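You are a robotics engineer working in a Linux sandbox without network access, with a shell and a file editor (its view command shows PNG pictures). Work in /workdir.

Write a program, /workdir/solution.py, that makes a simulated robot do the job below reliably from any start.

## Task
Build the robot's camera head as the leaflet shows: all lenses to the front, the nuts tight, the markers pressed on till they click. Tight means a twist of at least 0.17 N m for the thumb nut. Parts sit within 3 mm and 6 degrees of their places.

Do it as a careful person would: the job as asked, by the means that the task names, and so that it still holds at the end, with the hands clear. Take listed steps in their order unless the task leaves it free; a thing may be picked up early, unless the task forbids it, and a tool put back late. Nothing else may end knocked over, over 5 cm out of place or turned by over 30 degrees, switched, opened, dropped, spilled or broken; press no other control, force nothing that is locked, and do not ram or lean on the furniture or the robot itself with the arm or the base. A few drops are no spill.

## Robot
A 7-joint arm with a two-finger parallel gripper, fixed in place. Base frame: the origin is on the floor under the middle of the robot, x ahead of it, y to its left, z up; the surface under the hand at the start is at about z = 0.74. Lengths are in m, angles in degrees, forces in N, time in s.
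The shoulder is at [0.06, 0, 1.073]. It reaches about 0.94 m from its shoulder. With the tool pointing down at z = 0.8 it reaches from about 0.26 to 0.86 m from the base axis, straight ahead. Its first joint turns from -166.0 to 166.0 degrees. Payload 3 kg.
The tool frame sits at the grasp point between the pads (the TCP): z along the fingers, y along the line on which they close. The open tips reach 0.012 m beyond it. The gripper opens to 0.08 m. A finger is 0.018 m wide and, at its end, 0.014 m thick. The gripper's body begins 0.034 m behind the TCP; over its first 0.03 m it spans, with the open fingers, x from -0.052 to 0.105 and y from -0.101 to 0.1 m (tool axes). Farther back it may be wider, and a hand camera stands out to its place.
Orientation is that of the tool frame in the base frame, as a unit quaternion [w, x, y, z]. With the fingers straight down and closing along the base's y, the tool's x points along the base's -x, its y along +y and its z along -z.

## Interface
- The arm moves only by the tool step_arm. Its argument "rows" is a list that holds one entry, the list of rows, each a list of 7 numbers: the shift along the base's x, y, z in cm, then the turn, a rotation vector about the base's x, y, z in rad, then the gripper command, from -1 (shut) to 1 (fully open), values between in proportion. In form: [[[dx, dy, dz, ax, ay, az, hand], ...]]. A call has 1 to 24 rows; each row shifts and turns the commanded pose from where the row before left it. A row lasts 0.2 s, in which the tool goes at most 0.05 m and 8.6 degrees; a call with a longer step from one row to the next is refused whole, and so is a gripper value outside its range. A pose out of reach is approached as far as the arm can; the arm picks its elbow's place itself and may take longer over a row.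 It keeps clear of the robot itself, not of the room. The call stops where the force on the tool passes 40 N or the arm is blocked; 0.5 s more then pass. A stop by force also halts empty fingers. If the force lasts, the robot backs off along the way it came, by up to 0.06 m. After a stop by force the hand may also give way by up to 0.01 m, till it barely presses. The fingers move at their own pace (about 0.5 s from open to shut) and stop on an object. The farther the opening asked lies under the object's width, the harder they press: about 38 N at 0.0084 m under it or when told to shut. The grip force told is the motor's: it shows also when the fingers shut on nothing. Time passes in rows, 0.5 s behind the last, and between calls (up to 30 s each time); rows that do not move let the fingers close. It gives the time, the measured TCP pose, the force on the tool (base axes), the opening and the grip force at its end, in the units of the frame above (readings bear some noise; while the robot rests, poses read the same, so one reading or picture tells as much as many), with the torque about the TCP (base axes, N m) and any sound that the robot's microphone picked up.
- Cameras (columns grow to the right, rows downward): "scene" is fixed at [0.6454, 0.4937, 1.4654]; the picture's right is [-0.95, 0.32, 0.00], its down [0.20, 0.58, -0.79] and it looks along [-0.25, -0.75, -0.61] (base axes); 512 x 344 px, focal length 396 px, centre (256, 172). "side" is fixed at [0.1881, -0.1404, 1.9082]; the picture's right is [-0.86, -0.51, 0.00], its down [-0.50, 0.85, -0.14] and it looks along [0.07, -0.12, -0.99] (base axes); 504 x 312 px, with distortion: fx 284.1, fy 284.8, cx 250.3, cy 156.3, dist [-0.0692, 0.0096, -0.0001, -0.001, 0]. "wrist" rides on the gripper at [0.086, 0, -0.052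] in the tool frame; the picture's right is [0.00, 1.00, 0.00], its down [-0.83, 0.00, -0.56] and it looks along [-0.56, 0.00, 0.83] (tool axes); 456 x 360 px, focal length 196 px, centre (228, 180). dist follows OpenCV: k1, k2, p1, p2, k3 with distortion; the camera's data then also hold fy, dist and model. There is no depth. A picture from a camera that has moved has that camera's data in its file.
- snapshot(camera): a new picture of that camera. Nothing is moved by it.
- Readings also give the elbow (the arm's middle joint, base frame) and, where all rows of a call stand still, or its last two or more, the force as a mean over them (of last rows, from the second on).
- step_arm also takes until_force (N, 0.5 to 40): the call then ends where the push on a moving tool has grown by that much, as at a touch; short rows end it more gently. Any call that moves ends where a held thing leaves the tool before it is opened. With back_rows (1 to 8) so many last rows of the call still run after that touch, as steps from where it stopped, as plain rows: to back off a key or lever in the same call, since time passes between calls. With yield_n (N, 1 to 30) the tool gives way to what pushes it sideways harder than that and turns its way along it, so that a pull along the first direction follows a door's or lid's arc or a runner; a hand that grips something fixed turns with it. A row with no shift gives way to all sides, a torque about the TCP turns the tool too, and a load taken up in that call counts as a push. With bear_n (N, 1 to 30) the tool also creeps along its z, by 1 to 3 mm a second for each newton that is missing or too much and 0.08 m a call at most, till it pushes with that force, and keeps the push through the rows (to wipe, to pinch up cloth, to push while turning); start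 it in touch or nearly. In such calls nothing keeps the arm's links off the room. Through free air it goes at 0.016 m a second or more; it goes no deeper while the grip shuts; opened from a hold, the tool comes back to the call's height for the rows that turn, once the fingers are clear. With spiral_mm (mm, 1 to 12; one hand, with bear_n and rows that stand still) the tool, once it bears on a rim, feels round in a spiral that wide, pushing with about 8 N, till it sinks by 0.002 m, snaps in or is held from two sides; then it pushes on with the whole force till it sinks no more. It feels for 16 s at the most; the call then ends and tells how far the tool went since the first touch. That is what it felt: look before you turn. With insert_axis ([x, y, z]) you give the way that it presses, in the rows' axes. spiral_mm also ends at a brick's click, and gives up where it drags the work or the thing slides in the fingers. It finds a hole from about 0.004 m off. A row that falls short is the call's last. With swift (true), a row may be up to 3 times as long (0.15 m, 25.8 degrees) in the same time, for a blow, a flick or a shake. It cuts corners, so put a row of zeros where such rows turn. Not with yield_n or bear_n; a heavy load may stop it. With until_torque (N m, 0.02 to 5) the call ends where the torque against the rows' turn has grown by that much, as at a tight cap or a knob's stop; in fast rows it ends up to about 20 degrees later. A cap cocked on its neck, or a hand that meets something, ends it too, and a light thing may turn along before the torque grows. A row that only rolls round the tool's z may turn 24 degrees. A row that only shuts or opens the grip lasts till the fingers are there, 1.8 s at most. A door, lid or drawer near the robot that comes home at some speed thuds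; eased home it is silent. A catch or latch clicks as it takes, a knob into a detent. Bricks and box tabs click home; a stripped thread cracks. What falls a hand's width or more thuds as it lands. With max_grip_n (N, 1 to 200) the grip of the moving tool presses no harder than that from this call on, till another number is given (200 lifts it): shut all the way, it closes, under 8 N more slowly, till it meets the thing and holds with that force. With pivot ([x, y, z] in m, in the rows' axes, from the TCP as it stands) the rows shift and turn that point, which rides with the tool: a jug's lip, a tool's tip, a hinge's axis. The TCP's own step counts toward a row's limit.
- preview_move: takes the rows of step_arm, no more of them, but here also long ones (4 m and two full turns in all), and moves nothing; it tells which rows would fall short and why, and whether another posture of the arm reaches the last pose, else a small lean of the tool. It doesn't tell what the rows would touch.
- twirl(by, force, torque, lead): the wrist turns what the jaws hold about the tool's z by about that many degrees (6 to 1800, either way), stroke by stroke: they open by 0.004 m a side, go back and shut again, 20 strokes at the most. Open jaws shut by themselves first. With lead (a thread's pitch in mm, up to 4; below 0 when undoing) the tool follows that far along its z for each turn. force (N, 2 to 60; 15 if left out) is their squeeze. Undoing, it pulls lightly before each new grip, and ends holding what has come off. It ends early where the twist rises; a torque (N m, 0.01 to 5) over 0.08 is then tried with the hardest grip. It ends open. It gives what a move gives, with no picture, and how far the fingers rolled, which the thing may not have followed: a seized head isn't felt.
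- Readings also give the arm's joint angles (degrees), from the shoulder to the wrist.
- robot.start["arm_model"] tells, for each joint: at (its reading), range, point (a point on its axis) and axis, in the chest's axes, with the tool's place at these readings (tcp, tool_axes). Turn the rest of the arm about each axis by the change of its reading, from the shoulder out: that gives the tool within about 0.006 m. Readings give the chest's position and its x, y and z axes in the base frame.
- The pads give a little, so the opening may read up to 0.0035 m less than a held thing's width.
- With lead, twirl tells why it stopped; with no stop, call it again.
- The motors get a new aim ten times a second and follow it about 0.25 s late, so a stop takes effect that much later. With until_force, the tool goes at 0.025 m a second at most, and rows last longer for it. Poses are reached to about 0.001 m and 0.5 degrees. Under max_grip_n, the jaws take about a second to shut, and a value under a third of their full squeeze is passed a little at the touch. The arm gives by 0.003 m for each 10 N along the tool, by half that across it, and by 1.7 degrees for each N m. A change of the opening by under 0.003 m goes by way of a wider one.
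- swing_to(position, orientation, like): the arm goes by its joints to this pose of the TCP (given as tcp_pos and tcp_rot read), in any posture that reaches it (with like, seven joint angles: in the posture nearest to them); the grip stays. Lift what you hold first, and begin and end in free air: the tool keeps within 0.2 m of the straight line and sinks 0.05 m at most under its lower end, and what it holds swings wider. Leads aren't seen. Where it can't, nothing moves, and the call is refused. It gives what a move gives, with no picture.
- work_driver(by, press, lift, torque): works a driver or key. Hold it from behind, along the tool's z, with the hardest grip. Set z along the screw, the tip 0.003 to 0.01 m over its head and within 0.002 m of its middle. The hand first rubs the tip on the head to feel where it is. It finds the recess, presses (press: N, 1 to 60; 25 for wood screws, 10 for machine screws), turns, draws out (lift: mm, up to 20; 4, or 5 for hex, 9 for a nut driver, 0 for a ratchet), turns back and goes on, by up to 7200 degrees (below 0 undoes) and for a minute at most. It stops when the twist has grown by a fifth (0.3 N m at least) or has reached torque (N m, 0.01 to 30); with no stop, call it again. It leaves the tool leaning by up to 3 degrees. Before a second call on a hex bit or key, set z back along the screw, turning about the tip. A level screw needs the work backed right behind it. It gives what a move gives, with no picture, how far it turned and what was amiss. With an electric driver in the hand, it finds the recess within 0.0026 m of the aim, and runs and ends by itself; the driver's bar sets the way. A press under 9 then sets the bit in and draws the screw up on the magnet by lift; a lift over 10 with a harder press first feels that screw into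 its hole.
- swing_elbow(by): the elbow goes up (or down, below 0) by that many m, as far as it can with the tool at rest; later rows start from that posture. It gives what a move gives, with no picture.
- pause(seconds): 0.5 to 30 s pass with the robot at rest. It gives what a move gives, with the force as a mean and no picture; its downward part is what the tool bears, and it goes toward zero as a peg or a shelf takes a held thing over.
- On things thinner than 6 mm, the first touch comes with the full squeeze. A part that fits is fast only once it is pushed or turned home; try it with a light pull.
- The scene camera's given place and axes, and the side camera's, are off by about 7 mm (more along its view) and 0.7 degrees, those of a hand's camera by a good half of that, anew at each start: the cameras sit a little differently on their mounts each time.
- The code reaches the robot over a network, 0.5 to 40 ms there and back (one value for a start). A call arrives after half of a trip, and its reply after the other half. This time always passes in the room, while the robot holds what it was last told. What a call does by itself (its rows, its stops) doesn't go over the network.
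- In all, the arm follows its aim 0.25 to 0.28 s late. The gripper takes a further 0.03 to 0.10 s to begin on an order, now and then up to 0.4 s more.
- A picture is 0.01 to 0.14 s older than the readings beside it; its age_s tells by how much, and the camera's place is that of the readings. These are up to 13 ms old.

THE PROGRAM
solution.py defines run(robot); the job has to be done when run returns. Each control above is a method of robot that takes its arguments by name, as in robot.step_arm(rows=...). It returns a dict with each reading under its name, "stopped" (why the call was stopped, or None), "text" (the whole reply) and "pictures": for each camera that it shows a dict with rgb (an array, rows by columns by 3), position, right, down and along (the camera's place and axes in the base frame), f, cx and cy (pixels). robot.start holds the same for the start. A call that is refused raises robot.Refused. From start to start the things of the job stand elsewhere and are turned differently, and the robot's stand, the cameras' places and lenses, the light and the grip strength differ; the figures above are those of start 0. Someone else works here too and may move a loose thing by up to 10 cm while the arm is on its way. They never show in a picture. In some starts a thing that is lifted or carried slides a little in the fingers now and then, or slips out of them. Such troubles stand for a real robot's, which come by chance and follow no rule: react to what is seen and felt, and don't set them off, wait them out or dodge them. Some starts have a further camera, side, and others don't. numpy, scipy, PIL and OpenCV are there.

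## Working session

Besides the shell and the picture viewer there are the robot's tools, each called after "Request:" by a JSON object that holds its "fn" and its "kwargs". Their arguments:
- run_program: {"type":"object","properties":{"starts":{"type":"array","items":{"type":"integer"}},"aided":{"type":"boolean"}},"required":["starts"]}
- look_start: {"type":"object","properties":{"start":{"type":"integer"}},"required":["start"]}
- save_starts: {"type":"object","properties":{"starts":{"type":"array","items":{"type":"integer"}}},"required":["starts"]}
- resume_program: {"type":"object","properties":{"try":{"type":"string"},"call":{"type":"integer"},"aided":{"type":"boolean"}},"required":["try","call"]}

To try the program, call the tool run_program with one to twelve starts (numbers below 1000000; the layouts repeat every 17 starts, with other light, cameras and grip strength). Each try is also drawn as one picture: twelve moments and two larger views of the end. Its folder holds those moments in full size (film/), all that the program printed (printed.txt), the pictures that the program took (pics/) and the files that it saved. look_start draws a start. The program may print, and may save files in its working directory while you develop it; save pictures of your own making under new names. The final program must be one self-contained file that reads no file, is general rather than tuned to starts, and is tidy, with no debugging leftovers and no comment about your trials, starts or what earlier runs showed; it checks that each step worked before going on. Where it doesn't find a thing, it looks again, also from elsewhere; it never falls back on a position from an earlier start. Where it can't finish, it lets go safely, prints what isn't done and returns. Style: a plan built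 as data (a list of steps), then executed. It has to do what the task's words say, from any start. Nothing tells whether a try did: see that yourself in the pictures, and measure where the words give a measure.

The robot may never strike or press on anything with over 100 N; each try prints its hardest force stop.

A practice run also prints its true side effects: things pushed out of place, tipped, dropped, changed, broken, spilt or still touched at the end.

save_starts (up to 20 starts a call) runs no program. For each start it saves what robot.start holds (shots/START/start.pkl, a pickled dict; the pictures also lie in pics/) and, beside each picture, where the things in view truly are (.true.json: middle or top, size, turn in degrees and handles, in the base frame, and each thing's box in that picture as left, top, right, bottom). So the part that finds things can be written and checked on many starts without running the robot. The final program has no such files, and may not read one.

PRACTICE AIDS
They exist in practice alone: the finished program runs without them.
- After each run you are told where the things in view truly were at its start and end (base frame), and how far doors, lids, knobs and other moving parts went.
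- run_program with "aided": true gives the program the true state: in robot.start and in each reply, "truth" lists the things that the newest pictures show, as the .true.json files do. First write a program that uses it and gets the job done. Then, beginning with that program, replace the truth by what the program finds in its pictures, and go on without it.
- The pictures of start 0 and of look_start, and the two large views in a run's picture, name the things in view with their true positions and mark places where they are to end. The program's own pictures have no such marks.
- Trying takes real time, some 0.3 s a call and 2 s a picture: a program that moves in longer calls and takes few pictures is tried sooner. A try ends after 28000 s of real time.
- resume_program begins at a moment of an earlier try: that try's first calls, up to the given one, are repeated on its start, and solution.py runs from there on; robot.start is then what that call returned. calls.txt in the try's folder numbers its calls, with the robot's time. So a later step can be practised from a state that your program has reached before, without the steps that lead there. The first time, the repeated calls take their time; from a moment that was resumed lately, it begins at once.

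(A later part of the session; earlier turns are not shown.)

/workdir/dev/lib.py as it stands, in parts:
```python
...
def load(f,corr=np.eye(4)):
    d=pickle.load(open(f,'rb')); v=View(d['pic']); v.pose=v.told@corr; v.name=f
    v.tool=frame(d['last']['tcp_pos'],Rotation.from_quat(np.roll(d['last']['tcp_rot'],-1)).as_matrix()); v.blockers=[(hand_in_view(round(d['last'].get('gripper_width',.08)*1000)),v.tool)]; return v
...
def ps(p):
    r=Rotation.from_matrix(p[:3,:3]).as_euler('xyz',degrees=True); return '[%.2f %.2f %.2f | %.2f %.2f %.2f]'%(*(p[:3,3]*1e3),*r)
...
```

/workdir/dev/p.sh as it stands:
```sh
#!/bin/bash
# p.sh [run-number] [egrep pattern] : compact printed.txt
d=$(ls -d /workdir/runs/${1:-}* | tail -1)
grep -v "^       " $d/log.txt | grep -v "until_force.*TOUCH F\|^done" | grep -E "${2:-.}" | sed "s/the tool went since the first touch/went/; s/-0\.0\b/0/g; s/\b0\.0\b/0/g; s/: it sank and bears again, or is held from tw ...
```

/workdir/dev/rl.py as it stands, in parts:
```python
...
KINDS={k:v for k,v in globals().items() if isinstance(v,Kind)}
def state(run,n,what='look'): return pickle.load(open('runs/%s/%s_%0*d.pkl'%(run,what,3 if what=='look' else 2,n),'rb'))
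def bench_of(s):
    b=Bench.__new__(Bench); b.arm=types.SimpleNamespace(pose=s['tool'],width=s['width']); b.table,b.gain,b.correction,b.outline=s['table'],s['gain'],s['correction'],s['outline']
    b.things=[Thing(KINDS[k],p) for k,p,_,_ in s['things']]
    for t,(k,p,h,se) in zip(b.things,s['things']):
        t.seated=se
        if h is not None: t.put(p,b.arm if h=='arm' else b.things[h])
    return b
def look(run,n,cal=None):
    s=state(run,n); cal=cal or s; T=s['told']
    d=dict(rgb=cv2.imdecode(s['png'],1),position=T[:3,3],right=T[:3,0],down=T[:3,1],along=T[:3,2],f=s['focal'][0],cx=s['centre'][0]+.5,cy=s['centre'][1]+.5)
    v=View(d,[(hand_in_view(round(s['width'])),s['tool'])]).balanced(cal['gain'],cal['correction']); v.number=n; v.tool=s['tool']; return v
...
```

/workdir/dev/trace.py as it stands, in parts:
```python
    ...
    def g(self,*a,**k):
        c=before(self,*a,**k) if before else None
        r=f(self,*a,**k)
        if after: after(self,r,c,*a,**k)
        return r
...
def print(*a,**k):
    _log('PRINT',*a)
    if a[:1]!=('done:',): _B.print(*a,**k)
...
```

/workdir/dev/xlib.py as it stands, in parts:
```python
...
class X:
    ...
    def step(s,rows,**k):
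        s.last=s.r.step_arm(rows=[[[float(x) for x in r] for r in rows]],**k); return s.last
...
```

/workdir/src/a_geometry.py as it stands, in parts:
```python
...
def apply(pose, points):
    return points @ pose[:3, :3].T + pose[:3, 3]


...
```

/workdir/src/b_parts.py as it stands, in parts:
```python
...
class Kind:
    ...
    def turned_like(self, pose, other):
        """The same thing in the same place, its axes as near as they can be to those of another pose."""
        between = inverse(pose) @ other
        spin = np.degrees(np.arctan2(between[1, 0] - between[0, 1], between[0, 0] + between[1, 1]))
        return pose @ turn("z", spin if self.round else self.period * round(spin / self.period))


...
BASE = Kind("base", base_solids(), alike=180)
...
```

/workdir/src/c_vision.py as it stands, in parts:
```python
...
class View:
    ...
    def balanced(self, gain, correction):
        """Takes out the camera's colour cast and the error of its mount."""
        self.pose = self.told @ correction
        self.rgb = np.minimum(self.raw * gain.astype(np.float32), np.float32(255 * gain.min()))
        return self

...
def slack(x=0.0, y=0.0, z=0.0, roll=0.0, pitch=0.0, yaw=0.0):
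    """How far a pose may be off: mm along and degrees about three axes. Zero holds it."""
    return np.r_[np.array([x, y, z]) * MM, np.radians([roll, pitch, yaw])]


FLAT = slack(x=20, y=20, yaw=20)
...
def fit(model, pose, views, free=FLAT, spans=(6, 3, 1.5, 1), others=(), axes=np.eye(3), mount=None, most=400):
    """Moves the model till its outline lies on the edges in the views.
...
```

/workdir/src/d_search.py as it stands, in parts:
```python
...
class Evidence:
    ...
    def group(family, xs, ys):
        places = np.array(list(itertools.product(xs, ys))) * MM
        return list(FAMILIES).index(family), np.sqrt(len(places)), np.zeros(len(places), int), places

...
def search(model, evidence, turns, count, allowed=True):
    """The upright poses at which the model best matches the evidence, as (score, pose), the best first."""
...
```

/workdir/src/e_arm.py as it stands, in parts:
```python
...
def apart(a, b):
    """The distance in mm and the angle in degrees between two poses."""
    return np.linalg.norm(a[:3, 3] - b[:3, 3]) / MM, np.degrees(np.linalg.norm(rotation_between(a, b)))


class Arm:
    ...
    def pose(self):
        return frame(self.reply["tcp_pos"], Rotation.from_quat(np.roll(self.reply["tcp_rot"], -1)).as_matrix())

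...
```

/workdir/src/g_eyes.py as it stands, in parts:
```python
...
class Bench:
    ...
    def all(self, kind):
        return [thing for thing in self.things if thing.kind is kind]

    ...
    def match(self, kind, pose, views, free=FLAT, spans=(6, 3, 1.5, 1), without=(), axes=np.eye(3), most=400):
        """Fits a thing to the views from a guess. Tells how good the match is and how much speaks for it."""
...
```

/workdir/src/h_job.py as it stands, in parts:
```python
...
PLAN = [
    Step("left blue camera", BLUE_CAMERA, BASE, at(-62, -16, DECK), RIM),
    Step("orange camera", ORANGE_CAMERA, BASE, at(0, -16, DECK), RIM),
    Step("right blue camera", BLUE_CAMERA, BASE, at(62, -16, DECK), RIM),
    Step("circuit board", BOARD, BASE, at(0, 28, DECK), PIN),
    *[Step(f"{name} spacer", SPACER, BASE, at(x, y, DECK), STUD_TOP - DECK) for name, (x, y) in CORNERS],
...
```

```bash
cd /workdir && cat > dev/s1.py <<'E'
import re,glob,collections,sys,numpy as np
for f in sorted(glob.glob(f'runs/{sys.argv[1]}_*/log.txt')):
    L=open(f).read().split('\n'); out=[]; sp=0; low=[]
    for i,l in enumerate(L):
        if 'picked' in l:
            name=re.search(r'picked (.*) cost',l).group(1); hold=np.array(list(map(float,re.search(r'hold \[(.*)\]',l).group(1).replace('|',' ').split())))
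            m=next((x for x in L[i+1:i+6] if 'match '+name in x),None)
            if m:
                d=np.array(list(map(float,re.search(r' d \[(.*)\]',m).group(1).replace('|',' ').split())))+hold
                if np.abs(d[:3]).max()>1.2 or np.abs(d[3:]).max()>2.5: out.append('%s %s q%s'%(name,' '.join('%.1f'%x for x in d),re.search(r'q (\S+)',m).group(1)))
        if 'spiral' in l: sp+=1
        m=re.search(r'match (.*) \[.*q (\S+) e',l)
        if m and float(m.group(2))<.45 and m.group(1) in('base',): low.append(m.group(2))
    print(f[9:-8],'spirals',sp,'; '.join(out),'| low',' '.join(low))
E
python dev/s1.py 021; grep -h "match top plate" runs/021_start3/log.txt | cut -c12-100 | tail -32 | awk '{printf "%s/%s ",$6,$8} END{print ""}'; dev/p.sh 021_start3 "STEP|bear|lower" 170 | sed -n '/STEP 13/,/STEP 17/p' | cut -c12-
```

```text
start0 spirals 9 lamp 1.4 0.5 0.2 0.5 0.3 0.8 q0.80 | low 
start10 spirals 11 blue camera 1.5 0.1 -0.3 -0.3 -4.2 0.3 q0.73; thumb nut -1.1 -2.5 1.3 -2.2 0.7 -0.0 q0.89; lamp 0.8 0.0 1.3 -0.1 3.0 -0.3 q0.84 | low 0.40
start11 spirals 7 long marker -0.5 0.5 -1.5 -0.3 -0.4 0.0 q0.62; long marker 1.2 -1.3 2.9 1.7 0.7 0.0 q0.64 | low 
start12 spirals 0  | low 
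start2 spirals 14 long marker -0.7 1.0 -1.6 0.4 -0.1 -0.0 q0.71; long marker -0.4 -0.1 -1.7 -0.4 -0.3 -0.0 q0.64; lamp 0.6 0.1 0.2 -0.1 -3.6 0.2 q0.85; lamp 1.4 -0.3 0.4 0.0 -3.2 -0.5 q0.84 | low 
start3 spirals 14 spacer -1.2 0.3 -0.2 -1.1 4.3 -0.0 q0.76; thumb nut 0.0 1.7 -0.4 -0.7 0.3 0.0 q0.93; short marker -0.6 2.2 -0.9 1.2 -0.2 -0.0 q0.48; lamp 0.5 0.1 -0.2 0.0 -3.3 -0.2 q0.94 | low 0.39
start4 spirals 4 blue camera 2.0 0.3 -0.5 -0.3 -5.0 -0.5 q0.65; blue camera 0.1 0.0 0.9 -0.1 -2.9 -0.5 q0.54 | low 
start5 spirals 15 spacer 0.4 1.5 -1.1 -0.7 0.2 -0.0 q0.90; thumb nut 0.4 1.4 -0.6 1.0 -0.6 -0.0 q0.83; short marker 0.4 2.1 -1.6 1.2 -0.5 0.0 q0.46; short marker 0.3 1.3 -0.8 1.6 0.1 0.0 q0.48; long marker 0.2 1.8 -0.8 2.8 0.7 0.0 q0.59; long marker -0.4 2.2 -1.8 4.4 1.2 0.0 q0.49; lamp 1.3 0.5 1.2 0.0 -3.6 -0.2 q0.88 | low 
start6 spirals 0  | low 
start7 spirals 9 long marker -1.1 1.2 -1.4 -0.1 -0.2 0.0 q0.64; lamp -1.8 -0.4 0.6 0.4 1.2 -0.2 q0.69; lamp 1.6 0.1 1.4 0.0 -1.2 0.1 q0.91 | low 
start8 spirals 10 top plate -0.5 0.2 -2.5 -0.1 0.0 0.1 q0.63; lamp 0.0 -0.1 -1.7 -0.1 1.3 0.4 q0.91; lamp 1.6 0.3 0.0 -0.3 -0.6 -0.8 q0.65 | low 
start9 spirals 5  | low 
0.74/244 0.74/244 0.43/75 0.73/258 0.53/138 0.59/209 0.53/165 0.79/505 0.63/78 0.65/235 0.63/149 0.67/232 0.66/262 0.55/52 0.69/394 0.65/176 0.62/162 0.56/120 0.58/112 0.64/139 0.61/137 0.60/125 0.62/117 0.81/113 0.70/132 0.43/49 0.49/50 0.49/62 0.45/45 
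 STEP 13 left short marker
 lower short 9.28 F [-0.8, 1.1, -0.1] off [-0.4 -0.2 9.3|0 -0.3 -0.3]
 CALL step_arm {'bear_n': 5, 'spiral_mm': 3} | went: [-0.0008, 0, -0.0084] heard: snap stopped in row 8 SANK F [0.4, 0.1, 0.9] T [-0.02, 0.11, 0] z 872.7 w 16.
 STEP 14 right short marker
 lower short 8.96 F [0.1, -0.1, 1.3] off [-1.1 0.4 9.0|-0.2 0.4 0.4]
 CALL step_arm {'bear_n': 5, 'spiral_mm': 3} | went: [-0.0006, -0.0008, -0.0099] heard: snap stopped in row 8 SANK F [1.0, -0.8, 0.1] T [-0.08, 0.1, -0.01] z 8
 STEP 15 left long marker
 lower short 1.08 F [-0.5, 0.2, 1.0] off [0.4 -0.1 1.1|-0.2 0.5 0.2]
 CALL step_arm {'bear_n': 12, 'insert_axis': [0, 0, -1]} | heard: snap F [-4.2, -1.5, 11.0] T [-0.07, 0.07, 0.02] z 900.0 w 16.6
 STEP 16 right long marker
 lower short -0.02 F [0.8, -0.3, -1.6] off [-0.1 -0.4 0|0 0 -0.1]
 STEP 17 depth sensor
```

View /workdir/runs/021_start3/film.png

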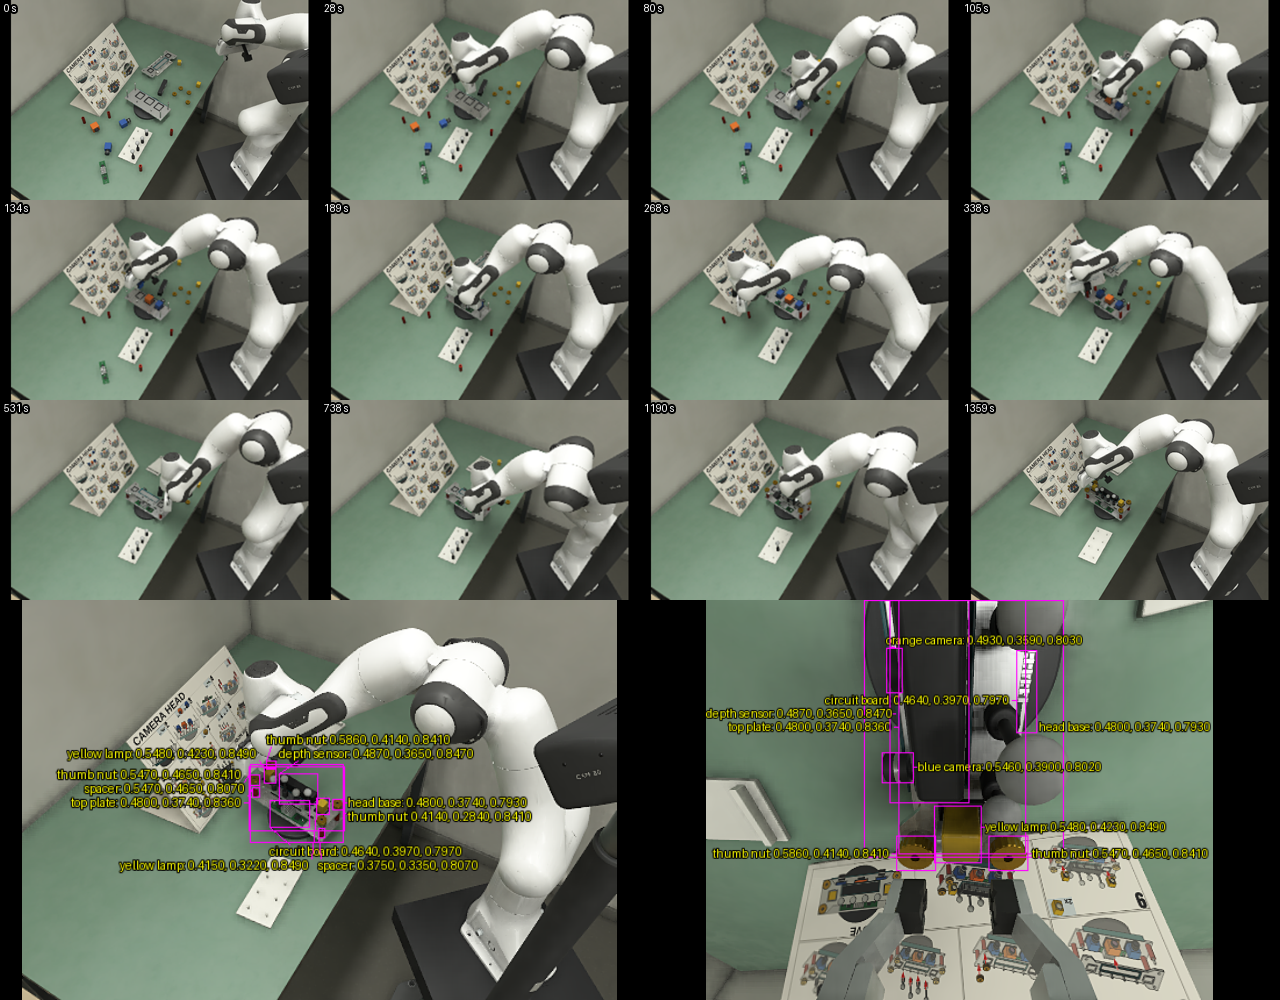

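```bash
cd /workdir && cat > dev/s2.py <<'E'
exec(open('dev/rl.py').read())
# held part: truth vs. the pose the program believed, in tool axes
for r in sorted(glob.glob('runs/%s_*'%sys.argv[1])):
    r=r[5:]; out=[]; n=0
    for f in sorted(glob.glob('runs/%s/look_*.pkl'%r)):
        s=pickle.load(open(f,'rb'))
        for k,p,h,_ in s['things']:
            if h=='arm' and s['width']>5:
                K=KINDS[k]; m=apply(p,K.model.middle); T=[t for t in s['truth'] or [] if t['name'].split()[-1]==K.name.split()[-1] and np.linalg.norm(t['centre']-m)<.03]
                if T:
                    n+=1; d=(T[0]['centre']-m)@s['tool'][:3,:3]*1e3; tl=np.degrees(np.arccos(min(1,abs(p[2,2]))))
                    if np.abs(d).max()>1.6 or abs(T[0]['tilt']-tl)>2.5: out.append('%s#%s %s t%d/%d'%(k[:6],f[-7:-4],np.round(d,1),T[0]['tilt'],tl))
    print(r[4:],n,'; '.join(out))
E
python dev/s2.py 021; grep -c crack runs/021*/log.txt | grep -v :0; grep -h "heard" runs/021*/log.txt | sed -E 's/.*heard: (\w+).*/\1/' | sort | uniq -c; grep -h picked runs/021*/log.txt | sed -E 's/.*picked (.*) cost ([0-9]+) lean ([0-9]+).*/\2 \1 lean \3/' | sort -n | tail -22 | tr '\n' ';'
python - <<'E'
exec(open('dev/rl.py').read())
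ims=[]
for r in ('021_start6','021_start4'):
    fs=sorted(glob.glob('runs/%s/look_*.pkl'%r))[-2:]
    ims+=[look(r,int(f[-7:-4])).rgb.clip(0,255).astype('u1')[...,::-1] for f in fs]
cv2.imwrite('v/a.png',np.hstack(ims))
E
```

```text
start0 15 BLUE_C#019 [ 0.2 -0.3  1.7] t0/0; ORANGE#024 [-0.  -0.   2.1] t1/0; BLUE_C#028 [-0.1  0.   1.8] t0/0; SPACER#040 [-0.1  0.3  2.8] t1/0; SPACER#044 [1.1 0.3 1.8] t0/0; SPACER#048 [-0.3 -0.1  1.8] t0/0; NUT#057 [0.4 0.8 1.7] t0/0; NUT#065 [-0.5  0.4  2. ] t0/0; SENSOR#090 [2.3 0.1 1.1] t17/17; LAMP#095 [ 0.1 -0.8  2.1] t0/0; LAMP#100 [ 1.8 -0.   1. ] t1/0
start10 16 ORANGE#026 [ 0.7 -0.3  0.2] t6/0; ORANGE#027 [ 0.1 -1.5 -0.1] t11/0
start11 15 
start12 0 
start2 15 
start3 15 
start4 5 
start5 16 LAMP#096 [-0.7  1.   0.7] t3/0; LAMP#101 [-0.1  1.7  0.1] t4/0
start6 0 
start7 15 
start8 16 TOP_PL#055 [0.8 0.3 2.8] t0/0; LAMP#097 [-0.   0.6  2.1] t1/0; LAMP#098 [-0.4  0.5  2.2] t1/0; LAMP#103 [0.9 0.6 1.2] t5/0
start9 11 
     32 snap
      1 thud
12 lamp lean 6;12 lamp lean 6;13 blue camera lean 0;13 blue camera lean 0;13 blue camera lean 6;13 lamp lean 6;15 blue camera lean 18;16 spacer lean 12;17 depth sensor lean 12;17 depth sensor lean 12;17 depth sensor lean 12;18 orange camera lean 24;19 depth sensor lean 12;20 depth sensor lean 12;21 depth sensor lean 12;21 depth sensor lean 12;21 lamp lean 12;23 depth sensor lean 12;23 orange camera lean 17;28 blue camera lean 12;36 lamp lean 13;43 lamp lean 45;
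```

View /workdir/v/a.png

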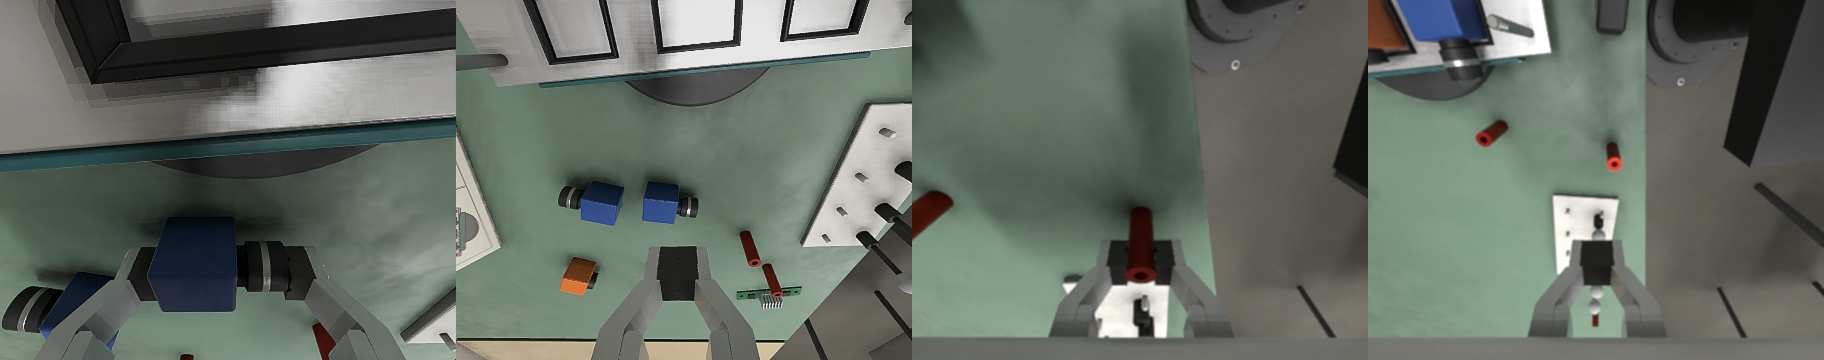

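```bash
cd /workdir && grep SURVEY runs/021*/log.txt | cut -c10-120; dev/p.sh 021_start10 . 170 | sed -n '/STEP 1 /,/STEP 2 /p' | tail -14 | cut -c11-; dev/p.sh 021_start5 "lamp|lower|bear|STEP" 170 | sed -n '/STEP 18/,/STEP 19/p' | tail -8 | cut -c11-; cat dev/m4.py; python - <<'E'
import json,glob,pickle
for s in (0,1,2,3,8):
    d=pickle.load(open(f'shots/{s}/start.pkl','rb')); print(s,d['chest position'],[t['foot_top_z'] for t in json.load(open(f'shots/{s}/pics/000_scene.true.json'))[:1]])
E
```

```text
start0/log.txt:  34   44.4 SURVEY table 741.73 corr [0.4 0.2 -9.0|-0.3 -0.3 -0.2]
start10/log.txt:  38   45.6 SURVEY table 740.33 corr [3.1 2.9 -0.3|-0.0 0.6 -0.0]
start11/log.txt:  38   44.6 SURVEY table 740.05 corr [2.5 -6.9 5.3|-0.4 0.0 -0.1]
start12/log.txt:  33   39.4 SURVEY table 740.51 corr [-0.7 -1.7 -11.4|0.3 -0.1 0.2]
start2/log.txt:  32   40.9 SURVEY table 740.12 corr [3.3 4.6 4.6|0.2 -0.0 0.0]
start3/log.txt:  33   40.1 SURVEY table 740.57 corr [-0.2 -5.1 -3.7|0.4 0.2 -0.5]
start4/log.txt:  37   43.9 SURVEY table 739.53 corr [0.2 -1.1 -8.6|0.5 -0.3 -0.0]
start5/log.txt:  33   39.4 SURVEY table 740.10 corr [0.9 -4.3 -12.6|-0.2 0.3 0.1]
start6/log.txt:  73   95.0 SURVEY table 740.44 corr [2.8 -0.5 5.1|0.1 -0.0 0.4]
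start7/log.txt:  37   44.3 SURVEY table 740.26 corr [-0.3 0.6 0.2|0.1 -0.0 -0.0]
start8/log.txt:  37   43.8 SURVEY table 740.05 corr [1.4 0.1 -5.1|-0.2 0.2 0.2]
start9/log.txt:  32   42.2 SURVEY table 740.52 corr [0.7 -3.4 -1.9|0.2 -0.1 -0.2]
match orange camera [25] q 0.43 e 125 d [0.2 -0.5 0.4|-0.3 -0.7 -0.4] 
picked orange camera cost 23 lean 17 w 36.9 local [-4.7 5.3 30.0|-167.6 -11.7 -92.5] hold [-0.2 0.5 -0.4|0.3 0.7 0.4]
match orange camera [26] q 0.41 e 92 d [0.4 -0.2 -0.5|-0.3 -0.2 1.0] 
match base [26] q 0.82 e 224 d [0.2 -0.1 0|0 0 -0.1] 
lower short 2.30 F [-1.5, 1.3, -1.4] off [-0.5 0.2 2.3|0.1 -0.2 0.2]
CALL step_arm {'bear_n': 8, 'spiral_mm': 4} | went: [0.0043, 0.0029, 0.0008] F [-1.3, 1.9, 6.6] T [0.03, 0.12, -0.01] z 819.3 w 35.6
lower short 2.02 F [0.5, 0.5, 0.1] off [3.1 -0.1 2.0|-0.3 -0.6 0.6]
CALL step_arm {'bear_n': 8, 'spiral_mm': 4} | went: [0.0032, 0.0017, 0] F [-1.7, 2.6, 9.1] T [-0.13, 0.1, -0.04] z 819.4 w 35.6
match orange camera [27] q 0.32 e 39 d [0.9 0.9 -1.0|0.4 0.2 2.0] 
match base [27] q 0.81 e 219 d [-0.2 -0.2 0|0 0 0] 
lower short 1.28 F [-0.5, 0.4, 0.3] off [0.2 0.9 1.3|-0.3 0 0.1]
match base [28] q 0.83 e 214 d [0 0.2 0|0 0 0] 
PRINT done: orange camera
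STEP 2 right blue camera
8 lower short 1.68 F [0.3, -0.2, 1.0] off [1.3 1.0 1.7|0 -0.1 -0.1]
5 CALL step_arm {'bear_n': 8, 'spiral_mm': 4} | went: [-0.0002, -0.0016, 0.0001] stopped in row 8 SANK F [-0.3, 0.2, 0.2] T [-0.01, -0.05, 0.02] z 859.8 w 24.4
6 match lamp [96] q 0.87 e 68 d [-3.0 -0.5 -2.7|-0.1 -0.6 0.3] 
3 lower short 4.80 F [-0.9, 0.7, 1.5] off [0.7 -0.6 4.8|-0.2 -0.1 0]
9 CALL step_arm {'bear_n': 8, 'spiral_mm': 4} | went: [-0.0006, -0.0004, 0.0001] stopped in row 8 SANK F [0.2, 2.2, 0.6] T [0, 0.04, 0] z 860.2 w 24.4
9 lower short 0.70 F [0.3, 1.0, 0.5] off [-0.8 -0.5 0.7|0.2 -0.2 -0.2]
6 PRINT done: left lamp
6 STEP 19 right lamp
exec(open('dev/rl.py').read())
RUN={'020_start1':18,'020_start2':16,'020_start3':16,'020_start6':16}; CAL={}
for R,n0 in RUN.items():
    S=state(R,20); base=bench_of(S).all(BASE)[0].pose.copy()
    V=[look(R,n,S) for n in range(1,n0+1)]; V=[v for v in V if len(visible_outline(v,BASE.model,base).points)>30]
    f=fit(BASE.model,base,V,slack(20,20,10,yaw=10),(3,2,1.5,1,1),mount=slack(4,4,4,.6,.6,.6)); z=f.pose[2,3]; p=f.pose; p[2,3]=.74
    g=fit(BASE.model,p,V,FLAT,(2,1.5,1,1),mount=slack(4,4,4,.6,.6,.6)); CAL[R]=dict(gain=S['gain'],correction=g.correction)
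    print(R,'z %.2f (%.2f)'%(z*1e3,f.spread[2]*1e3),'%.2f'%f.support,ps(f.correction),ps(g.correction))
pickle.dump(CAL,open('dev/cal.pkl','wb'))Traceback (most recent call last):
  File "<stdin>", line 3, in <module>
KeyError: slice(None, 1, None)
```

```bash
cd /workdir && python - <<'E'
import json,glob,pickle,collections
c=collections.Counter()
for f in glob.glob('shots/*/pics/000_scene.true.json'):
    d=json.load(open(f)); d=d if isinstance(d,list) else d['things']; c[min(t['foot_top_z'][0] for t in d)]+=1
print(c)
E
cat > dev/m6.py <<'E'
exec(open('dev/rl.py').read())
for R in sys.argv[1:]:
    S=state(R,0,'step'); base=bench_of(S).all(BASE)[0].pose.copy(); n0=max(n for n in range(1,60) if os.path.exists('runs/%s/look_%03d.pkl'%(R,n)) and state(R,n)['calls']<=S['calls'])
    V=[look(R,n,S) for n in range(1,n0+1)]; V=[v for v in V if fit(BASE.model,base,[v],slack(),(2,)).support>.4]; out=[]
    for prior in (4,12):
        W=[v.balanced(S['gain'],S['correction']) for v in V]
        f=fit(BASE.model,base,W,slack(20,20,10,yaw=10),(3,2,1.5,1,1),mount=slack(4,4,prior,.6,.6,.6)); out.append('z %.2f (%.2f) %.2f %s'%(f.pose[2,3]*1e3,f.spread[2]*1e3,f.support,ps(f.correction)))
    p=f.pose; p[2,3]=.74; g=fit(BASE.model,p,V,FLAT,(2,1.5,1,1),mount=slack(4,4,12,.6,.6,.6))
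    print(R[4:],[v.number for v in V],out[1],'|| %.2f'%g.support,ps(g.correction))
E
python dev/m6.py 021_start0 021_start4 021_start3 021_start5; grep -n "SWING\|MISHAP" runs/021_start6/log.txt | head -3 | cut -c1-150
```

```text
Counter({0.74: 37})
start0 [1, 2, 3, 4, 5, 6, 7, 8, 9, 10, 11, 12, 13, 14, 15, 16] z 741.71 (0.12) 0.86 [0.40 0.21 -9.00 | -0.29 -0.27 -0.18] || 0.83 [0.22 -1.11 -7.56 | -0.41 -0.24 -0.18]
start4 [1, 2, 3, 4, 5, 6, 7, 8, 9, 10, 11, 13, 14, 15, 16, 17, 18] z 739.55 (0.14) 0.80 [0.33 -0.78 -8.64 | 0.53 -0.35 -0.05] || 0.80 [0.32 -0.51 -9.02 | 0.56 -0.36 -0.04]
start3 [1, 2, 3, 4, 5, 6, 7, 8, 9, 10, 11, 12, 13, 14, 15, 16] z 740.57 (0.13) 0.87 [-0.18 -5.06 -3.66 | 0.42 0.23 -0.49] || 0.87 [-0.18 -5.43 -3.17 | 0.38 0.23 -0.49]
start5 [1, 2, 3, 4, 5, 6, 7, 8, 9, 10, 11, 12, 13, 14, 15, 16] z 740.10 (0.14) 0.88 [0.94 -4.32 -12.62 | -0.17 0.32 0.14] || 0.88 [0.94 -4.39 -12.53 | -0.18 0.32 0.14]
1:  36   59.1   SWING True [499.4 238.6 1100.0|-180.0 -15.0 -151.5] [ 28.  -0.   0. 112.   0.  83.   0.] [ 15.  -0.  13. 112.  -0.  83.  -0.]
2:  38   60.7   SWING True [413.6 353.6 1100.0|-180.0 -15.0 -135.0] [ 45.  -0.   0. 112.   0.  83.   0.] [ 24.  -0.  21. 112.   0.  83.   0.]
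3:  40   62.5   SWING True [298.6 439.4 1100.0|-180.0 -15.0 -118.5] [ 62.  -0.  -0. 112.  -0.  83.   0.] [ 32.  -0.  30. 112.   0.  83.  -0.]
```

```bash
cd /workdir && cat > dev/s3.py <<'E'
exec(open('dev/rl.py').read())
import collections
D=collections.defaultdict(list)
for r in sorted(glob.glob('runs/%s_*'%sys.argv[1])):
    r=r[5:]; n=len(glob.glob('runs/%s/look_*.pkl'%r)); prev=0
    for i in range(15,n+1):
        s=state(r,i); k=sum(t[3] for t in s['things'])
        if k>prev:
            b=bench_of(s); v=look(r,i); step=PLAN[k-1]; host=b.all(step.host)[0]
            h=b.match(host.kind,host.pose,[v],without=[host]); seat=h.pose@step.seat
            t=min(b.all(step.kind),key=lambda t:np.linalg.norm((t.pose-seat)[:3,3])); seat=step.kind.turned_like(seat,t.pose)
            m=b.match(t.kind,seat,[v],slack(3,3,yaw=5),(5,3,1.5,1),without=[t]); d=apart(m.pose,seat)
            D[step.kind.name].append((d[0],d[1],m.quality,r[9:],k-1))
        prev=k
for k,v in D.items():
    a=np.array([x[:3] for x in v]); print(k,len(v),'mm',np.percentile(a[:,0],[50,90,100]).round(1),'deg',np.percentile(a[:,1],[50,90,100]).round(1),'q',np.percentile(a[:,2],[0,10,50]).round(2),[('%s.%d'%x[3:],*np.round(x[:3],1).tolist()) for x in v if x[0]>1.8 or x[1]>3.5 or x[2]<.35])
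E
python dev/s3.py 021
```

```text
blue camera 20 mm [0.5 0.7 0.9] deg [0.2 0.8 1.3] q [0.74 0.75 0.8 ] []
orange camera 10 mm [0.6 0.9 1.1] deg [0.3 0.8 0.9] q [0.51 0.66 0.76] []
circuit board 10 mm [0.5 0.7 0.7] deg [0.1 0.4 0.4] q [0.49 0.55 0.62] []
spacer 37 mm [0.6 1.2 3.8] deg [0. 0. 0.] q [0.81 0.85 0.91] [('10.5', 3.0, 0.0, 0.9), ('3.5', 3.8, 0.0, 0.9)]
top plate 9 mm [0.7 0.9 1. ] deg [0.1 0.3 0.3] q [0.68 0.69 0.71] []
thumb nut 34 mm [0.8 1.  2.3] deg [0. 0. 0.] q [0.77 0.79 0.85] [('0.12', 2.3, 0.0, 0.8)]
short marker 16 mm [0.2 0.3 0.4] deg [0. 0. 0.] q [0.53 0.54 0.63] []
long marker 16 mm [0.2 0.4 0.5] deg [0. 0. 0.] q [0.52 0.6  0.69] []
depth sensor 8 mm [0.5 1.1 1.4] deg [0.1 0.8 1.6] q [0.27 0.33 0.49] [('0.17', 1.4, 1.6, 0.3)]
lamp 16 mm [0.6 0.9 1.3] deg [0.6 1.7 2.2] q [0.77 0.79 0.83] []
```

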